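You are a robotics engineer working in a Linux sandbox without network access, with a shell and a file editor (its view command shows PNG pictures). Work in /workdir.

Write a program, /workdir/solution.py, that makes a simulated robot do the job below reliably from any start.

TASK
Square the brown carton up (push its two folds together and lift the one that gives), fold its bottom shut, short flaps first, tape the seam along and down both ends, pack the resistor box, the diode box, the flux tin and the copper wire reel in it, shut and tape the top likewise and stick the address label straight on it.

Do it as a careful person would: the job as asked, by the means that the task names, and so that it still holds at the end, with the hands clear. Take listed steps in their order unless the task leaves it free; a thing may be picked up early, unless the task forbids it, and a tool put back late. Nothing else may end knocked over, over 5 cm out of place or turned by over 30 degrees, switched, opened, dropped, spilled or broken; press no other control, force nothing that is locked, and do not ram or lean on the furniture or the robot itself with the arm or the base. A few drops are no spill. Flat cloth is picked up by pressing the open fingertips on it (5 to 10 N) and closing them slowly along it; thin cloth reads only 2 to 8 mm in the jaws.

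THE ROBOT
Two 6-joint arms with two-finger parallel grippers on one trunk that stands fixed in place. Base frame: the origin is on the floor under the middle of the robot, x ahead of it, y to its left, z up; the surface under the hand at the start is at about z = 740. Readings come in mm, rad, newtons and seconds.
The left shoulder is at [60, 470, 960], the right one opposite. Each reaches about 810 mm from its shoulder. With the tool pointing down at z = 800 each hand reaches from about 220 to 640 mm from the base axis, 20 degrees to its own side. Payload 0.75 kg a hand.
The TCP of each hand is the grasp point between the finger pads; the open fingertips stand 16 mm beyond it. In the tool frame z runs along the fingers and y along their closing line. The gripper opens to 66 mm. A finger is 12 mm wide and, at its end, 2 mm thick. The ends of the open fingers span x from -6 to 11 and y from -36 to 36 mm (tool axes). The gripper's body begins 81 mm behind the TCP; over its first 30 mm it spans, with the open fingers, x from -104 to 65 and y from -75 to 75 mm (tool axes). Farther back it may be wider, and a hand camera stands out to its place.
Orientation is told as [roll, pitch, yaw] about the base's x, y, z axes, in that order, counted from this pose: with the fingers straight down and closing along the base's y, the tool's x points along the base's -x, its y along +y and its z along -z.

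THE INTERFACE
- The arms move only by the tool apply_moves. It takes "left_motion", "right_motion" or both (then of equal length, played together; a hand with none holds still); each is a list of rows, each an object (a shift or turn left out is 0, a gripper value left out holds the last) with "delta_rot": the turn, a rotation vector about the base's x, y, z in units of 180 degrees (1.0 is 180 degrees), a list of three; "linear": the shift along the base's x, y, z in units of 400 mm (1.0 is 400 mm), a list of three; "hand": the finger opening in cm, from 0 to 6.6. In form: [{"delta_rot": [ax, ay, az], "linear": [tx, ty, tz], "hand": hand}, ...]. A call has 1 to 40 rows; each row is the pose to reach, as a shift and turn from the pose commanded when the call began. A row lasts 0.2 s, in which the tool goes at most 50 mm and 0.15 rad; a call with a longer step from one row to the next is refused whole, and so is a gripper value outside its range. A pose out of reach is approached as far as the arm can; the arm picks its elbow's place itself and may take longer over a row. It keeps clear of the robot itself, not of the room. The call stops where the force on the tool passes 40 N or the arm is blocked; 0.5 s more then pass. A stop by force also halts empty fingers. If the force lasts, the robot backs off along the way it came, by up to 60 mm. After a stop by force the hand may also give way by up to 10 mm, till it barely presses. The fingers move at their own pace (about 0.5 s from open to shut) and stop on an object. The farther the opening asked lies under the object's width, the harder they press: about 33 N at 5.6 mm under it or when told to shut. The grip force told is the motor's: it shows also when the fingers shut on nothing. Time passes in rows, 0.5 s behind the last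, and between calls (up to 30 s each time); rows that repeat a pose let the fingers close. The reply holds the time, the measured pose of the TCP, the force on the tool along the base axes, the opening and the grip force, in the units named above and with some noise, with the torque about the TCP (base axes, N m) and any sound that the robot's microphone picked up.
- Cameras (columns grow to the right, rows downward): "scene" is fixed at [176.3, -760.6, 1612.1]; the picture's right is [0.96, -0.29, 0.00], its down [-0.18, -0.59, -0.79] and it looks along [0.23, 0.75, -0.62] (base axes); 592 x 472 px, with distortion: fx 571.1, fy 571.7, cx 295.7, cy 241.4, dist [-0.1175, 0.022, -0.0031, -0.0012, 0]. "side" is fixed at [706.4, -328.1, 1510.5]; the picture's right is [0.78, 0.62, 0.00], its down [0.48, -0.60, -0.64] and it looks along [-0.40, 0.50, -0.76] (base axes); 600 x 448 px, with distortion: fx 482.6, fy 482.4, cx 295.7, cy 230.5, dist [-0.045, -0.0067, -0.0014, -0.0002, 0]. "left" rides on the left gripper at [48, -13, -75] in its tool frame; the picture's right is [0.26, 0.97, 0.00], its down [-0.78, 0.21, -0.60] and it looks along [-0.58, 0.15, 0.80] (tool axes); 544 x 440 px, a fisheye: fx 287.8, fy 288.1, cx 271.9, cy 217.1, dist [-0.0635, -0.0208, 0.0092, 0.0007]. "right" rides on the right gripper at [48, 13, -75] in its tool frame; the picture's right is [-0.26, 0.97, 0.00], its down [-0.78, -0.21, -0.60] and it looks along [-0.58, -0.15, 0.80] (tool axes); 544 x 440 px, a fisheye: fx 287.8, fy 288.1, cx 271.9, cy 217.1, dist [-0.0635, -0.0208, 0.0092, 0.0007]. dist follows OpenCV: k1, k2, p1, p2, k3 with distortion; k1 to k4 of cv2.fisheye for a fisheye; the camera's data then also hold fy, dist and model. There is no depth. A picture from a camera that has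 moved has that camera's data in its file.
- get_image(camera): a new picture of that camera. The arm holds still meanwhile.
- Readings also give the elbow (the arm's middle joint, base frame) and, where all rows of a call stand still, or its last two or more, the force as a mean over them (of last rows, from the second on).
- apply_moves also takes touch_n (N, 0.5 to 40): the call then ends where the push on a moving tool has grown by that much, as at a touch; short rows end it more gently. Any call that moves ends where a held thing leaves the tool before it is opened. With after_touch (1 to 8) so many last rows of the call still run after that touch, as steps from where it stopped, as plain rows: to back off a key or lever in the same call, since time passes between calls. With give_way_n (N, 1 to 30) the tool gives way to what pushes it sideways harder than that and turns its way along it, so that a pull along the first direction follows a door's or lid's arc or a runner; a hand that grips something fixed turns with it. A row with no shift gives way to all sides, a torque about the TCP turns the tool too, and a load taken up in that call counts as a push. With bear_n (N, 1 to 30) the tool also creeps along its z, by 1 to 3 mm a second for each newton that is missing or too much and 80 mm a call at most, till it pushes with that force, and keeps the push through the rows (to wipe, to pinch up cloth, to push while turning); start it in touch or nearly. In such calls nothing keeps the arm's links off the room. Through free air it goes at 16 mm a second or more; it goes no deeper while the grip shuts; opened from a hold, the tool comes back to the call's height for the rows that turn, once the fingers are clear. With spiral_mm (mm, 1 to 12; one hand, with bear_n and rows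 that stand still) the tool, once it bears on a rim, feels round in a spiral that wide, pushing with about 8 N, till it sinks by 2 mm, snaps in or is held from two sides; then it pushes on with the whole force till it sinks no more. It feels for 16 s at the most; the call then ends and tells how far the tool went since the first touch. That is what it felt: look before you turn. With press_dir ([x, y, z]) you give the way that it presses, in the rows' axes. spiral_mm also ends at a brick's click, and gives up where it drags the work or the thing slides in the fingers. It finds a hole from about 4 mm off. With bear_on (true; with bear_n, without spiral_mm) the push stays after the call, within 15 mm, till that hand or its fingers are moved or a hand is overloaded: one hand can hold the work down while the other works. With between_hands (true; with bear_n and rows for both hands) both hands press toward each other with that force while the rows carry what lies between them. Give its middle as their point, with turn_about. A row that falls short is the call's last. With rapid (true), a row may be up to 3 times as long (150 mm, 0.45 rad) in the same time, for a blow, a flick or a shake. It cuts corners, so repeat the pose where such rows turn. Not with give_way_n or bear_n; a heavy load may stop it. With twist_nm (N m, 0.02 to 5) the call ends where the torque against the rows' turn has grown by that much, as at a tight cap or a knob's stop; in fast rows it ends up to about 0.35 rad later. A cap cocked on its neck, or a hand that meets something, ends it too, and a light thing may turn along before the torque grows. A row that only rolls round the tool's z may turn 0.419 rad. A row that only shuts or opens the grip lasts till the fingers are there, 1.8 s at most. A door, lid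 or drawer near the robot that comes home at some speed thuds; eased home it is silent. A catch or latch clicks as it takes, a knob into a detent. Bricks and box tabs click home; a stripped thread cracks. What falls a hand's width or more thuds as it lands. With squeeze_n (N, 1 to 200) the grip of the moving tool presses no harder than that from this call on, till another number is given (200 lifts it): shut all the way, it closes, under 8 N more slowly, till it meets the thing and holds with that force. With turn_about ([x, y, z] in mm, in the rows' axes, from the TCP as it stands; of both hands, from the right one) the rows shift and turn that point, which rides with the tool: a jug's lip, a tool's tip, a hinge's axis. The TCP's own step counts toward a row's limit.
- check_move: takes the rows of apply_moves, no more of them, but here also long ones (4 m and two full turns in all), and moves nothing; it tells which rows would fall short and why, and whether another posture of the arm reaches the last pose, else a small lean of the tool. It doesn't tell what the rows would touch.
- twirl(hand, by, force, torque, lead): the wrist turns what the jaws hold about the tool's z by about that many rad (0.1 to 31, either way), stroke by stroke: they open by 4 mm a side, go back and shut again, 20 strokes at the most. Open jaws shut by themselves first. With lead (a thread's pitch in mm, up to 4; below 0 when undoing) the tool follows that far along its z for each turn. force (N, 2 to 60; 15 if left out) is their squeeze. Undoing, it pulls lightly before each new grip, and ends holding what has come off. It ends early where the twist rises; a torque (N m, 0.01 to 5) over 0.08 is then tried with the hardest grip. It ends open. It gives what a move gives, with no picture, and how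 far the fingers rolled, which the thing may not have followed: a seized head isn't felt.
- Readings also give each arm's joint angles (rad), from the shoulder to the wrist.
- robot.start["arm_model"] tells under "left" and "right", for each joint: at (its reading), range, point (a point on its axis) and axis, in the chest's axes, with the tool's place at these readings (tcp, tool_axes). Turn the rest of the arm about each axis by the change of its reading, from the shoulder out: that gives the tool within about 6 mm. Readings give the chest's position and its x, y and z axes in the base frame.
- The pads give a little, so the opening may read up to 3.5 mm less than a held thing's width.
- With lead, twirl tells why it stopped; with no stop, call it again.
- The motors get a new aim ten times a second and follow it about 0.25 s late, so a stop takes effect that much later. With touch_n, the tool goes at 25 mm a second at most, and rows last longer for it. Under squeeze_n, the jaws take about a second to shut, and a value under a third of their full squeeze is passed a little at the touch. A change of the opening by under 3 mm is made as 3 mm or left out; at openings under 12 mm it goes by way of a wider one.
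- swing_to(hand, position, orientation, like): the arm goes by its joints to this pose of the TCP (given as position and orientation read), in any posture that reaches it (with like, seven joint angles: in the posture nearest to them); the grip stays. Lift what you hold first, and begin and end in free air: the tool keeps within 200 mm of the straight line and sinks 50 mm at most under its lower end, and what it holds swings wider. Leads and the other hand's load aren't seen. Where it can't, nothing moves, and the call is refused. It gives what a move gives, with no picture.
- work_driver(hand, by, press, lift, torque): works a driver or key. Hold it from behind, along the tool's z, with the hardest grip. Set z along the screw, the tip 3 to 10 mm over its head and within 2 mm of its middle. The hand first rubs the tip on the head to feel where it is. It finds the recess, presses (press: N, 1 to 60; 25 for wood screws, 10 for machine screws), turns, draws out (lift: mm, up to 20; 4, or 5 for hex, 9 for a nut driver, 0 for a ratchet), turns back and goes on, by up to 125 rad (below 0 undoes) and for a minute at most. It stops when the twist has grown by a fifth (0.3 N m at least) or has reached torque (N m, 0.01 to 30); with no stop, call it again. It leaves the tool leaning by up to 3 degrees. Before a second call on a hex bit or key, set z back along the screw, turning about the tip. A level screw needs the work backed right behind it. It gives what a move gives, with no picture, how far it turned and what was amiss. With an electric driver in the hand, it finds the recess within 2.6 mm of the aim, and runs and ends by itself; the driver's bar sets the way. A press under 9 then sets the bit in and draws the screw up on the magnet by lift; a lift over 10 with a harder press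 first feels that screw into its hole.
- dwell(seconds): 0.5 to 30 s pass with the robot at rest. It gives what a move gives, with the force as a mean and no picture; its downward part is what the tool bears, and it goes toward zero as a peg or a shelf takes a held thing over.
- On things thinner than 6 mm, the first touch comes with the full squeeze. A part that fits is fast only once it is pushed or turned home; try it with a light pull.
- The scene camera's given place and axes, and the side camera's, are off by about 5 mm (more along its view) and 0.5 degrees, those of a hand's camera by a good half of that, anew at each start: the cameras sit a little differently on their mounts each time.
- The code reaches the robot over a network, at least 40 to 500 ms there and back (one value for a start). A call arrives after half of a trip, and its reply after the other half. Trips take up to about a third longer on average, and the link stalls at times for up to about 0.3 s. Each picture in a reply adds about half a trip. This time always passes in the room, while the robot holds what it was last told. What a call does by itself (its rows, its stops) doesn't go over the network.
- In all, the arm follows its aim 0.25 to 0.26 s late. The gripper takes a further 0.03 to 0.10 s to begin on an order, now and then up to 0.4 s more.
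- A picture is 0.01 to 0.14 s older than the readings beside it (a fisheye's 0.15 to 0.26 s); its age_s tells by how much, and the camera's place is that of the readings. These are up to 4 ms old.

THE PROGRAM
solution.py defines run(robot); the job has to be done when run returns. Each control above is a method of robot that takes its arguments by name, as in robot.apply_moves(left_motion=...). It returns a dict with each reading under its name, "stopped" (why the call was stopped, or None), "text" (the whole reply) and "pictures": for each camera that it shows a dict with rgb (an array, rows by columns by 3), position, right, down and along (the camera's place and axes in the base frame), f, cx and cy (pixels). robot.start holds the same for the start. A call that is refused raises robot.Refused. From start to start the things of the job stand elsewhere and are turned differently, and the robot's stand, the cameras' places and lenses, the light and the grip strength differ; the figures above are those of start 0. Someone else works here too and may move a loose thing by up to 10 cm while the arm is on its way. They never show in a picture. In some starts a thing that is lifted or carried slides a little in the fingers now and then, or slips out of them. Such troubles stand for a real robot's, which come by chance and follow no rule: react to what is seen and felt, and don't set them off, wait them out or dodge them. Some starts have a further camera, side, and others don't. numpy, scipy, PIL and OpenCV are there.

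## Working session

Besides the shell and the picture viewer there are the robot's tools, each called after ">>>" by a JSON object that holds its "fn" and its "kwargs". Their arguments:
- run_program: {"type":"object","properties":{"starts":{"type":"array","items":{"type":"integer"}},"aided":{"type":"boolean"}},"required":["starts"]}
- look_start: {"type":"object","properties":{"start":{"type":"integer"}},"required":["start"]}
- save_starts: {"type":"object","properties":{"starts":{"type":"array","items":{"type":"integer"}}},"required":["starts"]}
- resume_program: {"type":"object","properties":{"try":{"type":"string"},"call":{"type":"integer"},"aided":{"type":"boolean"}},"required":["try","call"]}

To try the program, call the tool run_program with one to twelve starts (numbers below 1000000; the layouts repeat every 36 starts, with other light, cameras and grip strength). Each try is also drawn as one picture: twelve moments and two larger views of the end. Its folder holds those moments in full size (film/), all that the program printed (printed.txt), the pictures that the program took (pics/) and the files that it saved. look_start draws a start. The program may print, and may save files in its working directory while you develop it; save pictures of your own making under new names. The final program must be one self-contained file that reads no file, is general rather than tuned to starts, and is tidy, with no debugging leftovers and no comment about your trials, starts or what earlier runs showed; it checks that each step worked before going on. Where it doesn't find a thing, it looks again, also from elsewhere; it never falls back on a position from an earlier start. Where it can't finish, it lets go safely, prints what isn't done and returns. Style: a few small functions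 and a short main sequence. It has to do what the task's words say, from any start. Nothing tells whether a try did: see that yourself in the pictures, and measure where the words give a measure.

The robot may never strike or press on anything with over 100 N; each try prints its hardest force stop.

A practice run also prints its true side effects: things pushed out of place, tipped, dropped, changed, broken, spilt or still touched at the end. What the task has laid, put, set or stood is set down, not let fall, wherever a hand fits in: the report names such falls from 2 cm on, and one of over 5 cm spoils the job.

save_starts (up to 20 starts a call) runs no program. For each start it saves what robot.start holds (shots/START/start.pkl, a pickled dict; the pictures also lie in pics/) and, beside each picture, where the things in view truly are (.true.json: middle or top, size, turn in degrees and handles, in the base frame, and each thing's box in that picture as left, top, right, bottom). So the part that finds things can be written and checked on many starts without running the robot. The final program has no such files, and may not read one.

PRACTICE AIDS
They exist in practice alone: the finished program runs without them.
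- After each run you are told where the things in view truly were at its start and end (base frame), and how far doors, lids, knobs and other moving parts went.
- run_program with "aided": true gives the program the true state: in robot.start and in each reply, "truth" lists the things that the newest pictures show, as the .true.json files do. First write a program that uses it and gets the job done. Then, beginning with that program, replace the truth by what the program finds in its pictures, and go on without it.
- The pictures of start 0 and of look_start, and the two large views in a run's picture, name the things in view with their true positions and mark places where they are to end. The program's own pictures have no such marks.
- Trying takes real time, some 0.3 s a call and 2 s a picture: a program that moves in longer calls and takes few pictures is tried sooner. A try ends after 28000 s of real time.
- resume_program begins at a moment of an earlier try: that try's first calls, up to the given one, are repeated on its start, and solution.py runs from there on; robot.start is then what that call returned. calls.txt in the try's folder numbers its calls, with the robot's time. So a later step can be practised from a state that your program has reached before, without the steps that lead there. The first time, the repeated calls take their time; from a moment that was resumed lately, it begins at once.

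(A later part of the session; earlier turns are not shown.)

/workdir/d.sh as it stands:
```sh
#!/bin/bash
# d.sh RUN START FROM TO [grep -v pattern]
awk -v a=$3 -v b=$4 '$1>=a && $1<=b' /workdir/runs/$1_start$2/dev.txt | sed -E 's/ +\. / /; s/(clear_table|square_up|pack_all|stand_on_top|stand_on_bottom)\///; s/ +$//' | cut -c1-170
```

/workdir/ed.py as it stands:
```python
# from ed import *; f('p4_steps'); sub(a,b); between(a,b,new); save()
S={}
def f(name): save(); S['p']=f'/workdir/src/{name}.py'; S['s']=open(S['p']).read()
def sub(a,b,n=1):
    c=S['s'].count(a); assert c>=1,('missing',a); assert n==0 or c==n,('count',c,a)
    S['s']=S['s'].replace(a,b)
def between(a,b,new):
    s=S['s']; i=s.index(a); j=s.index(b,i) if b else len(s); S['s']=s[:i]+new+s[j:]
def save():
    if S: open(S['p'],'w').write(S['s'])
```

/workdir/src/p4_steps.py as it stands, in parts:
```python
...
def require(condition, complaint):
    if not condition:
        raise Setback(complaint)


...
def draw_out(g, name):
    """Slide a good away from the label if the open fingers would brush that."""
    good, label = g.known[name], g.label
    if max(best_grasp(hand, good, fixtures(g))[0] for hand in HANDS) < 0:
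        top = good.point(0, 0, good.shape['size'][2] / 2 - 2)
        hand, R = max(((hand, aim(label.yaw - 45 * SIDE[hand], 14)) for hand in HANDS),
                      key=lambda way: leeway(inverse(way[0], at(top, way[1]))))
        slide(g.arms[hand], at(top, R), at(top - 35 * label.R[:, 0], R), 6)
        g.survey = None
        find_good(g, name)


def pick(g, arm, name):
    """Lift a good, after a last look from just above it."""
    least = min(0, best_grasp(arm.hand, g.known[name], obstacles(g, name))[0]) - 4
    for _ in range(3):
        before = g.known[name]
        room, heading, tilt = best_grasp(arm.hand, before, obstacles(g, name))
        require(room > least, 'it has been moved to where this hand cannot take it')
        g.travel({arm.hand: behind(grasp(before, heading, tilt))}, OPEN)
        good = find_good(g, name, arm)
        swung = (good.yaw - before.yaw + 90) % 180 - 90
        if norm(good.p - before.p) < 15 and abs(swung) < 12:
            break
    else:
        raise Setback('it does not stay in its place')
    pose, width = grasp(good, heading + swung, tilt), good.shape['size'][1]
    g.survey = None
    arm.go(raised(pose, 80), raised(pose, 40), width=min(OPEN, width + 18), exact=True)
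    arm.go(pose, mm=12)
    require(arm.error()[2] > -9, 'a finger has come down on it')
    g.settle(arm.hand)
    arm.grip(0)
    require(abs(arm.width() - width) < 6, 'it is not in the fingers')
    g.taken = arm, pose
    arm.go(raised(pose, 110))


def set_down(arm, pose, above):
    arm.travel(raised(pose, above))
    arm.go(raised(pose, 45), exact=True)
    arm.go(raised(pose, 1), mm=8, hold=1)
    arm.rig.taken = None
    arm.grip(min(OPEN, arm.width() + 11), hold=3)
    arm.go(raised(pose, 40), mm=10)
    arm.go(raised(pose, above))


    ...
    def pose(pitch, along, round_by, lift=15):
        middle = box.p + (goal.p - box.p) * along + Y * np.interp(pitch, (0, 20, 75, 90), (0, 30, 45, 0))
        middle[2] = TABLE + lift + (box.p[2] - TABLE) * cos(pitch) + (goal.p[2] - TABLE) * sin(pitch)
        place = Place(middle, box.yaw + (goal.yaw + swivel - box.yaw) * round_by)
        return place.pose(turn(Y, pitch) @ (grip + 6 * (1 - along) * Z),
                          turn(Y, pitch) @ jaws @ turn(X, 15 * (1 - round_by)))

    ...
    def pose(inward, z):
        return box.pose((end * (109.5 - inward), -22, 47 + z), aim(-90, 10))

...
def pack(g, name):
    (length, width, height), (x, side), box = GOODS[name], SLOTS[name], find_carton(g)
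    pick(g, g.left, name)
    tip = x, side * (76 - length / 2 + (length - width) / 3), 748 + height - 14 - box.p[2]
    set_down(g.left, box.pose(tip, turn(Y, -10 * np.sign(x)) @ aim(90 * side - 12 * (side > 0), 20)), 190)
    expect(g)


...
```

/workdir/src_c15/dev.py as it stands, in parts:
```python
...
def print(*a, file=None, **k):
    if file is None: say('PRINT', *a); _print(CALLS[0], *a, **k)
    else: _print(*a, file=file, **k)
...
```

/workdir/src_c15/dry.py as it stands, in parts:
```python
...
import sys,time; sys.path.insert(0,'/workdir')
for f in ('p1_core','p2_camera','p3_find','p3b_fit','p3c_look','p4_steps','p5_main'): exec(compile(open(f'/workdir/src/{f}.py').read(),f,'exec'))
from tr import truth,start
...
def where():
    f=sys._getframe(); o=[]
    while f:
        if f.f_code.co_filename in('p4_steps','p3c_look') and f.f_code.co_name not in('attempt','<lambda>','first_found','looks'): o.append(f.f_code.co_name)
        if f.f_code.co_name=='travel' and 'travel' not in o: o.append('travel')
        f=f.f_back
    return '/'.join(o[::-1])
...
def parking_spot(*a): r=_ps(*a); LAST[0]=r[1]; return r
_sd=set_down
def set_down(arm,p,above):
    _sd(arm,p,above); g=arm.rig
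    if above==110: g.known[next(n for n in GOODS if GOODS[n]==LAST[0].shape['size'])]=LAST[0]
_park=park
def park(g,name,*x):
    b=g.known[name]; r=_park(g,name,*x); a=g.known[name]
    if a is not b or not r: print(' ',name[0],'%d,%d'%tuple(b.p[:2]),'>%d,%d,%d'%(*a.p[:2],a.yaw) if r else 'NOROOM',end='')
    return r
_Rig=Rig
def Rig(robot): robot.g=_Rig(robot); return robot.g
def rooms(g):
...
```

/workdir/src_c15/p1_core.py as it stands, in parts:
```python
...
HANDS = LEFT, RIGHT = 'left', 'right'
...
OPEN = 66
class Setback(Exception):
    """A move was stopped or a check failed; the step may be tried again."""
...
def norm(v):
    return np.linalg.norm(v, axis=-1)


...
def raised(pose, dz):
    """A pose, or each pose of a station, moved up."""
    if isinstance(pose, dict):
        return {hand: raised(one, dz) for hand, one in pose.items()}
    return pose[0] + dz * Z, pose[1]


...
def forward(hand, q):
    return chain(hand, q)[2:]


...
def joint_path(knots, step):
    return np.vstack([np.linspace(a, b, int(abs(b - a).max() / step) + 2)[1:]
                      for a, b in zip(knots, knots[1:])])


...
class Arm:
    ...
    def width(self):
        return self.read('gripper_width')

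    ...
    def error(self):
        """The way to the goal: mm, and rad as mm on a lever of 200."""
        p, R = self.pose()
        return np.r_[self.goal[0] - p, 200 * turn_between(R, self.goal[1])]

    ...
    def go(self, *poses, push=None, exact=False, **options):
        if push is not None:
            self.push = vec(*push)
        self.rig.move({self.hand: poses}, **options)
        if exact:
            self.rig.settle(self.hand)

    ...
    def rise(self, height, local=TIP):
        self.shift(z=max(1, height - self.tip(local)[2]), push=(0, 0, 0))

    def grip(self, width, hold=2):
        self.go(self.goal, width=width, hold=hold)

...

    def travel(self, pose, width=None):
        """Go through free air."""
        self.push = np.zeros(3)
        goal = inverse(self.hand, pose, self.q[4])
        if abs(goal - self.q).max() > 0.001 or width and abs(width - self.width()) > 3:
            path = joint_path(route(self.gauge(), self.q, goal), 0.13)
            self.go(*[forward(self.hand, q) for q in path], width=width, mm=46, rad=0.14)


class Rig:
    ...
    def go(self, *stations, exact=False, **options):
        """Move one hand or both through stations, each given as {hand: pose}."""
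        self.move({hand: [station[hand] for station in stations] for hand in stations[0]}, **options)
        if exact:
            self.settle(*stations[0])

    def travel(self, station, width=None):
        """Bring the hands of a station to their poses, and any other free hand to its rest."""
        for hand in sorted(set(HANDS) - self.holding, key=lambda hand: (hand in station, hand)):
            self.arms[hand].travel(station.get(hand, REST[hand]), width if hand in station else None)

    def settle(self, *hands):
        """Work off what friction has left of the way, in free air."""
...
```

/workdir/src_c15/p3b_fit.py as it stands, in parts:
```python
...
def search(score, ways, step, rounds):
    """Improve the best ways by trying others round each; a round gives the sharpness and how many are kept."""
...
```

```bash
cd /workdir && (./d.sh 107 15 110 140; ./d.sh 096 15 92 104; ./d.sh 107 29 110 140) | grep "pick t\|pick/find_good good" | cut -c1-110; cat > t40.py <<'E'
import re,glob,numpy as np
rows=[]
for d in sorted(glob.glob('runs/09[456]_*')+glob.glob('runs/107_*')):
    L=[l for l in open(d+'/dev.txt')]
    for i,l in enumerate(L[1:],1):
        m=re.search(r'/pick t\d+ (\w) (-?\d+),(-?\d+),(\d+) e(-?\d+),(-?\d+),(-?\d+) F(-?\d+),(-?\d+),(-?\d+) w(\d+)',l); p=re.search(r'/pick t\d+ (\w) (-?\d+),(-?\d+),(\d+)',L[i-1])
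        if m and p and int(p[4])>785 and int(m[4])<780: rows.append([int(x) for x in m.groups()[4:10]])
r=np.array(rows); print(len(r)); ok=r[:,2]>-9
print('x',np.bincount(abs(r[ok,0])),'y',np.bincount(abs(r[ok,1])),'z',np.unique(r[:,2],return_counts=True)); print(r[~ok])
E
python3 t40.py
```

```text
111 park/pick t268 r 290,-300,1027 e0,-1,3 F3,3,2 w66
112 park/pick t271 l 396,46,852 e2,-1,1 F0,0,2 w66
114 park/pick/find_good good diode box TRUE 398,-7,754 y-88  GOT 400,-7,754 y-88  q145 1.7s
115 park/pick t276 l 398,-16,791 e2,-2,3 F0,1,2 w62
116 park/pick t278 l 402,-21,796 e-2,2,-2 F-4,5,2 w62
117 park/pick t279 l 402,-20,797 e-2,1,-3 F4,-5,-3 w62
118 park/pick t280 l 400,-18,792 e0,0,2 F-1,2,0 w62
119 park/pick t282 l 396,-24,765 e4,5,-11 F-10,8,11 w60
132 park/pick t313 r 290,-298,1027 e0,-2,3 F4,3,2 w66
133 park/pick t316 l 396,47,852 e2,-2,1 F1,0,2 w66
135 park/pick/find_good good diode box TRUE 398,-7,754 y-88  GOT 400,-6,754 y-88  q145 1.8s
136 park/pick t322 l 398,-17,792 e2,-2,2 F0,1,2 w62
137 park/pick t323 l 400,-21,795 e0,3,-1 F-4,4,1 w62
138 park/pick t324 l 401,-20,795 e-1,1,-1 F3,-5,-2 w62
139 park/pick t326 l 396,-23,766 e4,5,-12 F-12,10,13 w60
92 park/pick t225 r 290,-300,1027 e0,0,3 F3,2,3 w66
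93 park/pick t228 l 398,45,853 e0,0,0 F1,-1,2 w66
95 park/pick/find_good good diode box TRUE 398,-7,754 y-88  GOT 400,-6,754 y-88  q144 1.9s
96 park/pick t234 l 399,-18,793 e1,-1,1 F1,-1,1 w62
97 park/pick t235 l 400,-20,794 e0,1,0 F-5,4,1 w62
98 park/pick t237 l 397,-25,768 e3,6,-14 F-15,15,17 w60
112 park/pick t251 r 290,-299,1026 e0,-1,3 F2,3,2 w66
113 park/pick t253 l 407,56,875 e1,-1,-5 F-2,2,0 w66
115 park/pick/find_good good resistor box TRUE 406,35,755 y-90  GOT 408,33,755 y-90  q137 1.9s
116 park/pick t258 l 406,18,797 e2,-1,-1 F2,-1,2 w66
117 park/pick t259 l 408,17,795 e0,0,1 F-5,5,1 w66
118 park/pick t261 l 413,12,769 e-4,4,-13 F-4,3,14 w66
131 park/pick t298 r 289,-298,1025 e1,-2,4 F2,3,2 w66
132 park/pick t301 l 428,-8,869 e-1,0,-3 F-5,6,0 w66
134 park/pick/find_good good flux tin TRUE 427,-40,753 y-179  GOT 429,-41,753 y0  q199 0.1s
135 park/pick t304 l 428,-45,792 e1,-1,-1 F1,-1,1 w66
136 park/pick t305 l 430,-48,792 e-1,2,0 F-7,7,2 w66
137 park/pick t306 l 427,-45,792 e2,-1,0 F7,-9,-2 w66
138 park/pick t307 l 428,-45,752 e1,-1,0 F1,-1,2 w66
139 park/pick t309 l 428,-45,751 e1,-1,1 F2,-3,8 w50
140 park/pick t311 l 428,-46,861 e1,1,1 F0,-1,-3 w50
263
x [ 79 120  37  10   3   1] y [ 83 125  30   8   4] z (array([-17, -16, -15, -14, -13, -12, -11,  -9,  -8,  -7,  -6,  -5,  -4,
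        -3,  -2,  -1,   0,   1,   2,   3,   4,   5]), array([ 2,  3,  2,  1,  1,  2,  1,  1,  1,  2,  1,  1,  7, 13, 20, 50, 72,
       42, 23, 10,  4,  4]))
[[  2   8 -17 -16  14  17]
 [ -1   0  -9  -5   5   8]
 [ -3   5 -16  -1   6  21]
 [ -1  10 -17  -2  -2   7]
 [  3   6 -14 -15  15  17]
 [  2   7 -16 -15  13  17]
 [ -3  -4 -16  -3  -5  14]
 [  4   8 -12 -14  11  13]
 [  4   5 -11 -10   8  11]
 [  4   5 -12 -12  10  13]
 [ -5   5 -15  -3   6  18]
 [ -4   4 -13  -4   3  14]
 [  0   5 -15  -4   2  14]]
```

```bash
cd /workdir && cat > ed2.py <<'E'
from ed import *
f('p4_steps')
sub("for hand in HANDS) < 0:\n        top","for hand in HANDS) < 4:\n        top")
sub('''def pick(g, arm, name):''','''def straddle(arm, pose):
    """Lower the open fingers round a good. If one comes down on something, try a little to either side."""
    aside = 0
    for _ in range(3):
        goal = pose[0] + aside * pose[1][:, 1], pose[1]
        arm.go(raised(goal, 35), exact=True)
        arm.go(goal, mm=12)
        if arm.error()[2] > -9:
            return arm.rig.settle(arm.hand)
        aside = -aside or np.copysign(6, -arm.error()[:3] @ pose[1][:, 1])
    raise Setback('a finger comes down on it')


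def pick(g, arm, name):''')
between("    arm.go(raised(pose, 80), raised(pose, 40), width","    arm.grip(0)\n    require(abs(arm.width() - width)",'''    arm.go(raised(pose, 80), width=min(OPEN, width + 18))
    straddle(arm, pose)
''')
sub("""    pick(g, g.left, name)
    tip =""","""    pick(g, g.left, name)
    g.left.rise(955)
    tip =""")
sub("    arm.travel(raised(pose, above))\n    arm.go(raised(pose, 45), exact","    arm.travel(raised(pose, above), mm=25)\n    arm.go(raised(pose, 45), exact")
f('p1_core')
sub("def travel(self, pose, width=None):","def travel(self, pose, width=None, mm=46):")
sub("width=width, mm=46, rad=0.14)","width=width, mm=mm, rad=0.14)")
f('dry')
sub("_sd=set_down\ndef set_down(arm,p,above):\n    _sd(arm,p,above); g=arm.rig\n","""_sd=set_down
_route=route
def route(room,a,b):
    k=_route(room,a,b)
    if 'set_down' in where():
        h=sys._getframe(1).f_locals['self'].hand; P=np.array([forward(h,q)[0] for q in joint_path(k,.05)]); p0,p1=forward(h,a)[0],P[-1]; L=np.linspace(p0,p1,40); d=norm(P[:,None,:2]-L[:,:2]).min(1).max()
        if d>45: print(' DETOUR',where()[-14:-9],int(d),end='')
    return k
def set_down(arm,p,above):
    _sd(arm,p,above); g=arm.rig
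""")
save()
E
python3 ed2.py; (timeout 570 python3 src/dry.py "*range(18)" pack > v/d1.txt 2>&1 & timeout 570 python3 src/dry.py "*range(18,36)" pack > v/d2.txt 2>&1; wait); cat v/d1.txt v/d2.txt | grep -v "stick_label" | grep -v "^      .*: lfeeder [0-9]*$"| sed 's/  calls.*//' | cut -c1-220
```

```text
0  r 322,143 NOROOM DETOUR et_do 191  d 362,37 >348,-13,-30  f 406,-71 >411,-90,-90  r 322,143 NOROOM DETOUR et_do 329  c 324,-79 >348,-97,-90  r 322,143 NOROOM  d 348,-13 >383,-27,0 DETOUR et_do 198  r 322,143 >306,-20,
1 DETOUR et_do 81  d 393,-93 >396,-104,-90 DETOUR et_do 47
2 DETOUR et_do 174  r 321,31 >305,-32,-90  d 442,46 >389,-46,-30 DETOUR et_do 45 DETOUR et_do 59
3  r 330,1 >384,-50,-60 RAKE d l  d 479,17 >440,-8,-60 DETOUR et_do 177 DETOUR et_do 69
4  r 323,25 >324,-46,-30 DETOUR et_do 49 DETOUR et_do 62
5  r 307,37 >298,-83,-90 DETOUR et_do 60 DETOUR et_do 48
6 DETOUR et_do 245  r 318,26 >400,-93,-90  d 444,30 >435,-9,-60 DETOUR et_do 54 DETOUR et_do 45
      clear_table/park/pick : rfeeder 6
      clear_table/park/pick/straddle : rfeeder 5
      clear_table/park/set_down : rfeeder 8
7  r 333,11 >369,-51,-120 RAKE d r DETOUR et_do 279  d 483,-2 >467,-65,-60 DETOUR et_do 56 DETOUR et_do 48 DETOUR et_do 62
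      clear_table/park/set_down : rfeeder -2
8  r 318,65 >610,75,-30 DETOUR et_do 256  d 423,25 >393,-16,-90 DETOUR et_do 49  r 610,75 >456,-51,-60
      pack_goods/park/pick/travel : lcarton -7
      pack_goods/park/pick : lcarton -3
      pack_goods/park/pick/straddle : lcarton -3
9  r 339,12 >387,-61,-90 DETOUR et_do 56 DETOUR et_do 47
      pack_goods/pack/pick/travel : lcarton 0
10  r 327,11 >366,-116,-90 DETOUR et_do 60 DETOUR et_do 56
      pack_goods/pack/pick : llim 11
      pack_goods/pack/pick/straddle : llim 11
11  r 330,131 NOROOM  d 440,62 >483,-60,-30  f 408,-56 >413,-74,-90  r 330,131 >336,-74,0 DETOUR et_do 54
12  r 322,54 >388,-22,-90  d 410,62 >626,153,0
13 RAKE d l  d 450,29 >357,-30,-120 DETOUR et_do 48 DETOUR et_do 51
14  r 314,34 >591,194,-90 RAKE d l DETOUR et_do 56  d 443,73 >493,-58,-30 DETOUR et_do 50
15 RAKE d r  d 398,-7 >375,-22,-90 DETOUR et_do 50 DETOUR et_do 57
16  r 337,94 >374,-10,-30  d 450,80 >451,11,-30
17  r 407,38 >392,-32,-30  d 493,31 >490,3,0 DETOUR et_do 55
18 DETOUR et_do 160  r 325,7 >337,-45,-30 DETOUR et_do 49 DETOUR et_do 62
19  r 322,28 NOROOM DETOUR et_do 267  d 447,18 >411,-77,-90 DETOUR et_do 71  f 478,-73 >474,-91,-90  r 322,28 >411,0,30 DETOUR et_do 46
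20  r 341,6 >350,-35,-30 DETOUR et_do 45 DETOUR et_do 58
21  r 304,41 >379,-108,-90 RAKE d r  d 466,-55 >442,-80,-60 DETOUR et_do 71 DETOUR et_do 50
22  r 287,18 >292,-32,0  d 409,29 >383,-32,-90 DETOUR et_do 51
23  r 306,105 >367,-15,-30  d 409,62 >290,13,-90 DETOUR et_do 46
24  r 359,74 >359,-1,-30 RAKE d l DETOUR et_do 139  d 467,33 >471,6,-30 DETOUR et_do 51
      clear_table/park/draw_out/slide : lfeeder -1
25  r 315,19 >337,-26,-60 DETOUR et_do 45  d 421,21 >456,-19,-60 DETOUR et_do 49 DETOUR et_do 57
      clear_table/park/set_down : lfeeder -1
26  r 296,47 >280,-47,-90 DETOUR et_do 374  d 401,43 >406,16,-120 DETOUR et_do 46
27  r 334,86 >369,-54,-30  d 425,27 >453,-12,-90 DETOUR et_do 47 DETOUR et_do 62
28  r 319,-6 >361,-63,-30 RAKE d l DETOUR et_do 52  d 448,5 >431,-35,-30 DETOUR et_do 156 DETOUR et_do 63 DETOUR et_do 200  r 361,-63 >361,-112,-90 DETOUR et_do 60
29  r 361,56 >513,-42,-30 DETOUR et_do 46
30  r 329,52 >381,-114,-90  d 458,30 >409,-37,-30 DETOUR et_do 52 DETOUR et_do 64
31  r 322,62 >320,-32,-90 RAKE d l  d 412,45 >586,143,-90 DETOUR et_do 179  f 540,206 >425,31,-90
32  r 368,70 >367,9,0 DETOUR et_do 266  d 467,77 >465,9,-30 DETOUR et_do 49
33 DETOUR et_do 257  d 455,51 >448,-104,-60  f 536,-93 >483,-48,-90 DETOUR et_do 48 DETOUR et_do 60
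      clear_table/park/pick : rfeeder 5
      clear_table/park/pick/straddle : rfeeder 5
34 DETOUR et_do 56
35  r 300,16 >368,-38,-60 DETOUR et_do 53 DETOUR et_do 68
```

```bash
cd /workdir && ls src && wc -l src/*.py && cat src/p1_core.py
```

```text
dev.py
dry.py
p1_core.py
p2_camera.py
p3_find.py
p3b_fit.py
p3c_look.py
p4_steps.py
p5_main.py
x1.py
x2.py
x3.py
x4.py
   169 src/dev.py
   110 src/dry.py
   420 src/p1_core.py
   102 src/p2_camera.py
    77 src/p3_find.py
   327 src/p3b_fit.py
   115 src/p3c_look.py
   924 src/p4_steps.py
    19 src/p5_main.py
    13 src/x1.py
     8 src/x2.py
    40 src/x3.py
    24 src/x4.py
  2348 total
"""Square up, pack, tape and label a carton with two arms and their hand cameras.

Lengths are in mm, forces in N, joint angles in rad and all other angles in degrees.
A pose is a pair (position of the TCP, rotation matrix of the tool) in the base frame.
"""
import contextlib
import itertools

import cv2
import numpy as np
from scipy.spatial.transform import Rotation

HANDS = LEFT, RIGHT = 'left', 'right'
X, Y, Z = np.eye(3)
TABLE = 740.0
DOWN = np.diag([-1.0, 1.0, -1.0])
TIP = np.array([0.0, 0.0, 16.0])
OPEN = 66


class Setback(Exception):
    """A move was stopped or a check failed; the step may be tried again."""


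class Unfinished(Exception):
    """A step has failed for good."""


# ---------------------------------------------------------------- geometry

def vec(*values):
    return np.array(values, float)


def norm(v):
    return np.linalg.norm(v, axis=-1)


def sin(angle):
    return np.sin(np.radians(angle))


def cos(angle):
    return np.cos(np.radians(angle))


def turn(axis, angle):
    return cv2.Rodrigues(axis * np.radians(angle))[0]


def turn_between(a, b):
    return Rotation.from_matrix(b @ a.T).as_rotvec()


def aim(heading, tilt, spin=0):
    """The tool leaning from straight down toward a heading, then spun about its fingers."""
    return turn(Z, heading) @ turn(Y, -tilt) @ DOWN @ turn(Z, spin)


def at(point, R, local=TIP):
    """The pose that puts a point of the tool, by default its tip, on a point of the room."""
    return vec(*point) - R @ local, R


def raised(pose, dz):
    """A pose, or each pose of a station, moved up."""
    if isinstance(pose, dict):
        return {hand: raised(one, dz) for hand, one in pose.items()}
    return pose[0] + dz * Z, pose[1]


def blend(a, b, t):
    return a[0] + (b[0] - a[0]) * t, cv2.Rodrigues(turn_between(a[1], b[1]) * t)[0] @ a[1]


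def steps_between(a, b, mm, rad):
    return int(np.ceil(max(1, norm(b[0] - a[0]) / mm, norm(turn_between(a[1], b[1])) / rad)))


class Place:
    """The frame of a thing on the table: its middle, its heading and its shape values."""

    def __init__(self, p, yaw, **shape):
        self.p, self.yaw, self.R, self.shape = vec(*p), yaw, turn(Z, yaw), shape

    def point(self, x, y, z):
        return self.p + self.R @ (x, y, z)

    def pose(self, point, R, local=TIP):
        return at(self.point(*point), self.R @ R, local)

    def local(self, point):
        return (point - self.p) @ self.R

    def shifted(self, x=0, y=0, z=0, **shape):
        return Place(self.point(x, y, z), self.yaw, **{**self.shape, **shape})


# ---------------------------------------------------------------- the arms' model

SIDE = {LEFT: 1, RIGHT: -1}
SHOULDER = {LEFT: vec(60, 470, 960), RIGHT: vec(60, -470, 960)}
UPPER_ARM, FOREARM, WRIST_TO_TCP = vec(60, 0, 300), 300.0, 199.7
LOW = vec(-3.054, -1.815, 0.035, -3.054, -1.833, -3.054)
HIGH = vec(3.054, 1.222, 3.107, 3.054, 2.199, 3.054)
# How far each joint sags per N m of weight, and how far friction makes it trail.
SAG = vec(0, 3.6, 1.5, 12, 8, 0) / 1000
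TRAIL, TRAIL_PER_NM = vec(2.4, 5, 5, 3, 3.5, 2) / 1000, vec(0, 2, 1.3, 0, 0, 0) / 1000
STIFFNESS = vec(130, 260, 260, 60, 60, 30)
# Balls (x, y, z, radius) that cover the gripper's body and cameras, in the tool frame.
BODY = np.array([(-8, y, -91, 22) for y in (-60, -30, 0, 30, 60)]
                + [(x, y, -91, 16) for x in (-25, 12) for y in (-62, 62)]
                + [(55, 0, -85, 24), (30, 0, -95, 20), (-95, 0, -118, 32), (-55, 0, -118, 18),
                   (0, 0, -130, 35), (0, 0, -165, 35)], float)
FINGER = np.array([(3, 1, 12, 5), (3, 2, -5, 9), (0, 5, -28, 15), (0, 4, -55, 24)], float)


def chain(hand, q):
    """Joint axes, points on them, and the pose, for joint angles q."""
    deg = np.degrees(q) * vec(-SIDE[hand], 1, 1, -SIDE[hand], 1, -SIDE[hand])
    frames = list(itertools.accumulate(map(turn, (Z, Y, Y, Z, Y, Z), deg), np.matmul))
    axes = [F[:, 1] if k in (1, 2, 4) else -SIDE[hand] * F[:, 2] for k, F in enumerate(frames)]
    elbow = SHOULDER[hand] + frames[1] @ UPPER_ARM
    wrist = elbow + frames[2][:, 2] * FOREARM
    points = [SHOULDER[hand]] * 2 + [elbow] + [wrist] * 3
    return np.array(axes), np.array(points), wrist + frames[5][:, 2] * WRIST_TO_TCP, frames[5]


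def forward(hand, q):
    return chain(hand, q)[2:]


def inverse(hand, pose, bend=1):
    """Joint angles for a pose, with the wrist bent the way that the sign of bend tells."""
    w = pose[0] - pose[1][:, 2] * WRIST_TO_TCP - SHOULDER[hand]
    heading, out, upper = np.arctan2(w[1], w[0]), norm(w[:2]), norm(UPPER_ARM)
    inner = (upper ** 2 + w @ w - FOREARM ** 2) / (2 * upper * norm(w))
    lean = np.arctan2(out, w[2]) - np.arccos(min(inner, 1))
    q2 = lean - np.arctan2(UPPER_ARM[0], UPPER_ARM[2])
    q3 = (np.arctan2(out - upper * np.sin(lean), w[2] - upper * np.cos(lean)) - q2) % (2 * np.pi)
    M = (turn(Z, np.degrees(heading)) @ turn(Y, np.degrees(q2 + q3))).T @ pose[1]
    b, s = np.copysign(1, bend), -SIDE[hand]
    return vec(s * heading, q2, q3, s * np.arctan2(b * M[1, 2], b * M[0, 2]),
               b * np.arccos(np.clip(M[2, 2], -1, 1)), s * np.arctan2(b * M[2, 1], -b * M[2, 0]))


def within_reach(hand, pose):
    """The pose, drawn toward the shoulder if the arm would be stretched out for it."""
    out = pose[0] - pose[1][:, 2] * WRIST_TO_TCP - SHOULDER[hand]
    return pose[0] - out * max(0, 1 - 602 / norm(out)), pose[1]


def leeway(q):
    """How far joint angles are from their limits, a straight elbow and a straight wrist."""
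    return min((q - LOW).min(), (HIGH - q).min(), q[2] - 0.3, abs(q[4]) - 0.15)


def weight_torques(hand, q):
    axes, points, _, R = chain(hand, q)
    elbow, wrist = points[2:4]
    masses = ((0.8, 0.3 * points[0] + 0.7 * elbow, 1), (0.7, (elbow + wrist) / 2, 2),
              (0.8, wrist + R @ (-8, 0, 91), 4))
    return sum(-9.81e-3 * kg * np.cross(axes, centre - points)[:, 2] * (np.arange(6) <= last)
               for kg, centre, last in masses)


def hand_balls(pose, width=OPEN):
    finger = FINGER + (0, width / 2, 0, 0)
    balls = np.vstack([BODY, finger, finger * (1, -1, 1, 1)])
    return np.c_[pose[0] + balls[:, :3] @ pose[1].T, balls[:, 3]]


def arm_balls(hand, q):
    axes, points, p, R = chain(hand, q)
    upper = points[2] - points[0]
    corner = points[0] + 0.96 * upper - 0.19 * np.cross(axes[1], upper)
    links = np.vstack([np.linspace(points[3], points[2], 7), corner, (corner + points[0]) / 2])
    return np.vstack([hand_balls((p, R)), np.c_[links, np.full(len(links), 40)]])


# ---------------------------------------------------------------- free paths

# Blocks (middle, axes, half sizes) to travel clear of: all that lies on the table or on the
# robot's plate, the wall on the left, the leaning cards, the robot's rear frame and bases.
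ROOM = [(vec(400, 0, 700), np.eye(3), vec(900, 900, 135)),
        (vec(0, 740, 900), np.eye(3), vec(900, 100, 900)),
        (vec(760, 0, 800), turn(Y, 20), vec(100, 900, 280)),
        (vec(-215, 0, 900), np.eye(3), vec(100, 300, 900))]
REST = {LEFT: at((330, 430, 1080), aim(-30, 15)), RIGHT: at((290, -300, 1030), aim(35, 25))}
BASES = [(p - 55 * Z, np.eye(3), vec(70, 70, 90)) for p in SHOULDER.values()]


def clearance(balls, blocks):
    return min(((norm(np.maximum(abs((balls[:, :3] - p) @ R) - half, 0)) - balls[:, 3]).min()
                for p, R, half in blocks), default=np.inf)


def joint_path(knots, step):
    return np.vstack([np.linspace(a, b, int(abs(b - a).max() / step) + 2)[1:]
                      for a, b in zip(knots, knots[1:])])


def route(room, start, goal):
    """Knots in joint space from start to goal, bent where room(q) tells of too little clearance."""
    def cost(knots):
        return sum(max(0, min(25, *(r - 3 + 40 * abs(q - e).max() for e, r in ends)) - room(q)) ** 2
                   for q in joint_path(knots, 0.1))

    ends, rng = [(start, room(start)), (goal, room(goal))], np.random.default_rng(0)
    best = np.linspace(start, goal, 5)
    lowest = cost(best)
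    for _ in range(300):
        if lowest < 10:
            break
        trial = best.copy()
        trial[1:4] += np.outer(rng.integers(0, 2, 3), rng.normal(0, rng.choice((0.05, 0.15, 0.3)), 6))
        price = cost(trial)
        if price < lowest:
            best, lowest = trial, price
    return best


# ---------------------------------------------------------------- moving the arms

class Arm:
    """One arm. Its goals are true poses; what it is told makes up for offsets, sag and friction."""

    def __init__(self, rig, hand):
        self.rig, self.hand = rig, hand
        self.offsets, self.mount, self.blind, self.table = np.zeros(6), np.zeros(6), None, None
        self.heading, self.learned = np.zeros(6), np.zeros((2, 6))
        self.push, self.lever, self.weight = np.zeros(3), TIP, 0
        self.goal, self.q, self.told = self.pose(), self.joints(), self.reading()

    def read(self, name):
        return self.rig.last[f'{self.hand}_{name}']

    def reading(self):
        return vec(*self.read('position')), Rotation.from_euler('xyz', self.read('orientation')).as_matrix() @ DOWN

    def joints(self):
        return np.delete(self.read('joint angles'), 2)

    def width(self):
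        return self.read('gripper_width')

    def pose(self):
        (p, R), q = self.reading(), self.joints()
        (p0, R0), (p1, R1) = forward(self.hand, q), forward(self.hand, q + self.offsets)
        return p + p1 - p0, R1 @ R0.T @ R

    def tip(self, local=TIP):
        p, R = self.pose()
        return p + R @ local

    def error(self):
        """The way to the goal: mm, and rad as mm on a lever of 200."""
        p, R = self.pose()
        return np.r_[self.goal[0] - p, 200 * turn_between(R, self.goal[1])]

    def order(self, pose):
        """Take a pose as the goal and work out what the motors have to be told for it."""
        pose = within_reach(self.hand, pose)
        q = inverse(self.hand, pose, self.q[4])
        self.heading = np.clip(self.heading + (q - self.q) / 0.004, -1, 1)
        self.learned *= np.exp(-abs(q - self.q).max())
        self.q, self.goal, load = q, pose, weight_torques(self.hand, q)
        axes, points, p, R = chain(self.hand, q)
        work = (np.cross(axes, p + R @ self.lever - points) @ self.push
                + np.cross(axes, p + R @ TIP - points)[:, 2] * self.weight)
        lead = (work / 1000 / STIFFNESS - SAG * load + self.heading * (TRAIL + TRAIL_PER_NM * abs(load))
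                + (self.learned[0] * (1 - self.heading) + self.learned[1] * (1 + self.heading)) / 2)
        p1, R1 = forward(self.hand, q - self.offsets + lead)
        return pose[0] + p1 - p, R1 @ R.T @ pose[1]

    def learn(self):
        """Move the edges of each joint's friction band by the error that is left."""
        axes, points, p, _ = chain(self.hand, self.q)
        J = np.vstack([np.cross(axes, p - points).T, 200 * axes.T])
        miss = J.T @ np.linalg.solve(J @ J.T + 400 * np.eye(6), self.error())
        for j in np.flatnonzero(abs(miss) > 0.0015):
            edge, before = int(miss[j] > 0), self.heading[j]
            self.heading[j] = np.sign(miss[j])
            if before * self.heading[j] > 0.5:
                self.learned[:, j] += miss[j]
            else:
                self.learned[edge, j] += miss[j] / 2
                self.learned[1 - edge, j] += miss[j] * abs(before)
        self.learned = np.clip(self.learned, -0.04, 0.04)

    def swing(self, pose, bend):
        """Go by the joints, which also makes the commanded pose known."""
        self.q, self.heading = inverse(self.hand, pose, bend), np.zeros(6)
        p, R = self.order(pose)
        self.rig.call('swing_to', hand=self.hand, position=list(p), like=list(np.insert(self.q, 2, 0)),
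                      orientation=list(Rotation.from_matrix(R @ DOWN).as_euler('xyz')))
        self.told = p, R

    def anchor(self):
        """Stop pushing and take the place where the hand stands as its goal."""
        self.push, self.learned = np.zeros(3), np.zeros((2, 6))
        try:
            self.swing(self.pose(), self.joints()[4])
        except Setback:
            self.told = self.reading()

    def go(self, *poses, push=None, exact=False, **options):
        if push is not None:
            self.push = vec(*push)
        self.rig.move({self.hand: poses}, **options)
        if exact:
            self.rig.settle(self.hand)

    def shift(self, x=0, y=0, z=0, **options):
        self.go((self.goal[0] + (x, y, z), self.goal[1]), **options)

    def rise(self, height, local=TIP):
        self.shift(z=max(1, height - self.tip(local)[2]), push=(0, 0, 0))

    def grip(self, width, hold=2):
        self.go(self.goal, width=width, hold=hold)

    def gauge(self):
        """A function of joint angles: the clearance from the room, the carton, the other arm and the limits."""
        other, = (arm_balls(arm.hand, arm.q) for arm in self.rig.arms.values() if arm is not self)
        blocks = ROOM + self.rig.blocks

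        def room(q):
            balls = arm_balls(self.hand, q)
            apart = norm(balls[:, None, :3] - other[:, :3]) - balls[:, None, 3] - other[:, 3]
            return min(clearance(balls, blocks), clearance(balls[:-2], BASES), apart.min(), 15 + 200 * leeway(q))
        return room

    def travel(self, pose, width=None, mm=46):
        """Go through free air."""
        self.push = np.zeros(3)
        goal = inverse(self.hand, pose, self.q[4])
        if abs(goal - self.q).max() > 0.001 or width and abs(width - self.width()) > 3:
            path = joint_path(route(self.gauge(), self.q, goal), 0.13)
            self.go(*[forward(self.hand, q) for q in path], width=width, mm=mm, rad=0.14)


class Rig:
    """Both arms, the newest readings and what is known of the things on the table."""

    def __init__(self, robot):
        self.robot, self.last = robot, dict(robot.start)
        self.arms = {hand: Arm(self, hand) for hand in HANDS}
        self.left, self.right = self.arms.values()
        self.carton = self.seen = self.survey = self.label = self.taken = self.corner = None
        self.gun = self.gun_home = self.grip = None
        self.known, self.holding, self.sounds = {}, set(), ''

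    @property
    def blocks(self):
        return [block_of(self.carton)] if self.carton else []

    def call(self, name, **arguments):
        try:
            self.last.update(getattr(self.robot, name)(**arguments))
        except self.robot.Refused as refusal:
            raise Setback(f'{name} was refused: {refusal}') from None
        self.sounds += ''.join(line for line in self.last['text'].split('\n') if 'heard' in line)

    def wait(self, seconds):
        self.call('dwell', seconds=seconds)

    def move(self, paths, width=None, mm=30, rad=0.11, hold=0):
        """Lead hands through their lists of poses together, at mm and rad a row."""
        arms = [self.arms[hand] for hand in paths]
        rows = [[arm.told for arm in arms]]
        for goals in zip(*paths.values()):
            legs = [(arm.goal, goal) for arm, goal in zip(arms, goals)]
            count = max(steps_between(*leg, mm, rad) for leg in legs)
            for i in range(1, count + 1):
                jumps = list(zip(rows[-1], [arm.order(blend(*leg, i / count)) for arm, leg in zip(arms, legs)]))
                parts = max(steps_between(*jump, 48, 0.145) for jump in jumps)
                rows += [[blend(*jump, k / parts) for jump in jumps] for k in range(1, parts + 1)]
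        rows = rows[1:] + rows[-1:] * hold
        for i in range(0, len(rows), 40):
            self.send(arms, rows[i:i + 40], width if isinstance(width, dict) else dict.fromkeys(paths, width))

    def send(self, arms, rows, widths):
        motions = {}
        for arm, poses in zip(arms, zip(*rows)):
            jaws = {} if widths[arm.hand] is None else {'hand': widths[arm.hand] / 10}
            motions[f'{arm.hand}_motion'] = [
                dict(linear=list((p - arm.told[0]) / 400), **jaws,
                     delta_rot=list(turn_between(arm.told[1], R) / np.pi)) for p, R in poses]
            arm.told = poses[-1]
        try:
            self.call('apply_moves', **motions)
            if self.last['stopped'] or 'out of reach' in self.last['text']:
                raise Setback(self.last['stopped'] or 'a pose was out of reach')
        except Setback:
            for arm in self.arms.values():
                arm.anchor()
            raise

    def go(self, *stations, exact=False, **options):
        """Move one hand or both through stations, each given as {hand: pose}."""
        self.move({hand: [station[hand] for station in stations] for hand in stations[0]}, **options)
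        if exact:
            self.settle(*stations[0])

    def travel(self, station, width=None):
        """Bring the hands of a station to their poses, and any other free hand to its rest."""
        for hand in sorted(set(HANDS) - self.holding, key=lambda hand: (hand in station, hand)):
            self.arms[hand].travel(station.get(hand, REST[hand]), width if hand in station else None)

    def settle(self, *hands):
        """Work off what friction has left of the way, in free air."""
        for allowed in (1.5, 1.8, 2.3, 3, 4, 5):
            errors = {hand: self.arms[hand].error() for hand in hands}
            off = [hand for hand, e in errors.items() if max(norm(e[:3]), norm(e[3:]) / 1.6) > allowed]
            if not off:
                return
            for hand in off:
                self.arms[hand].learn()
            self.move({hand: [self.arms[hand].goal] for hand in off}, hold=1)
```

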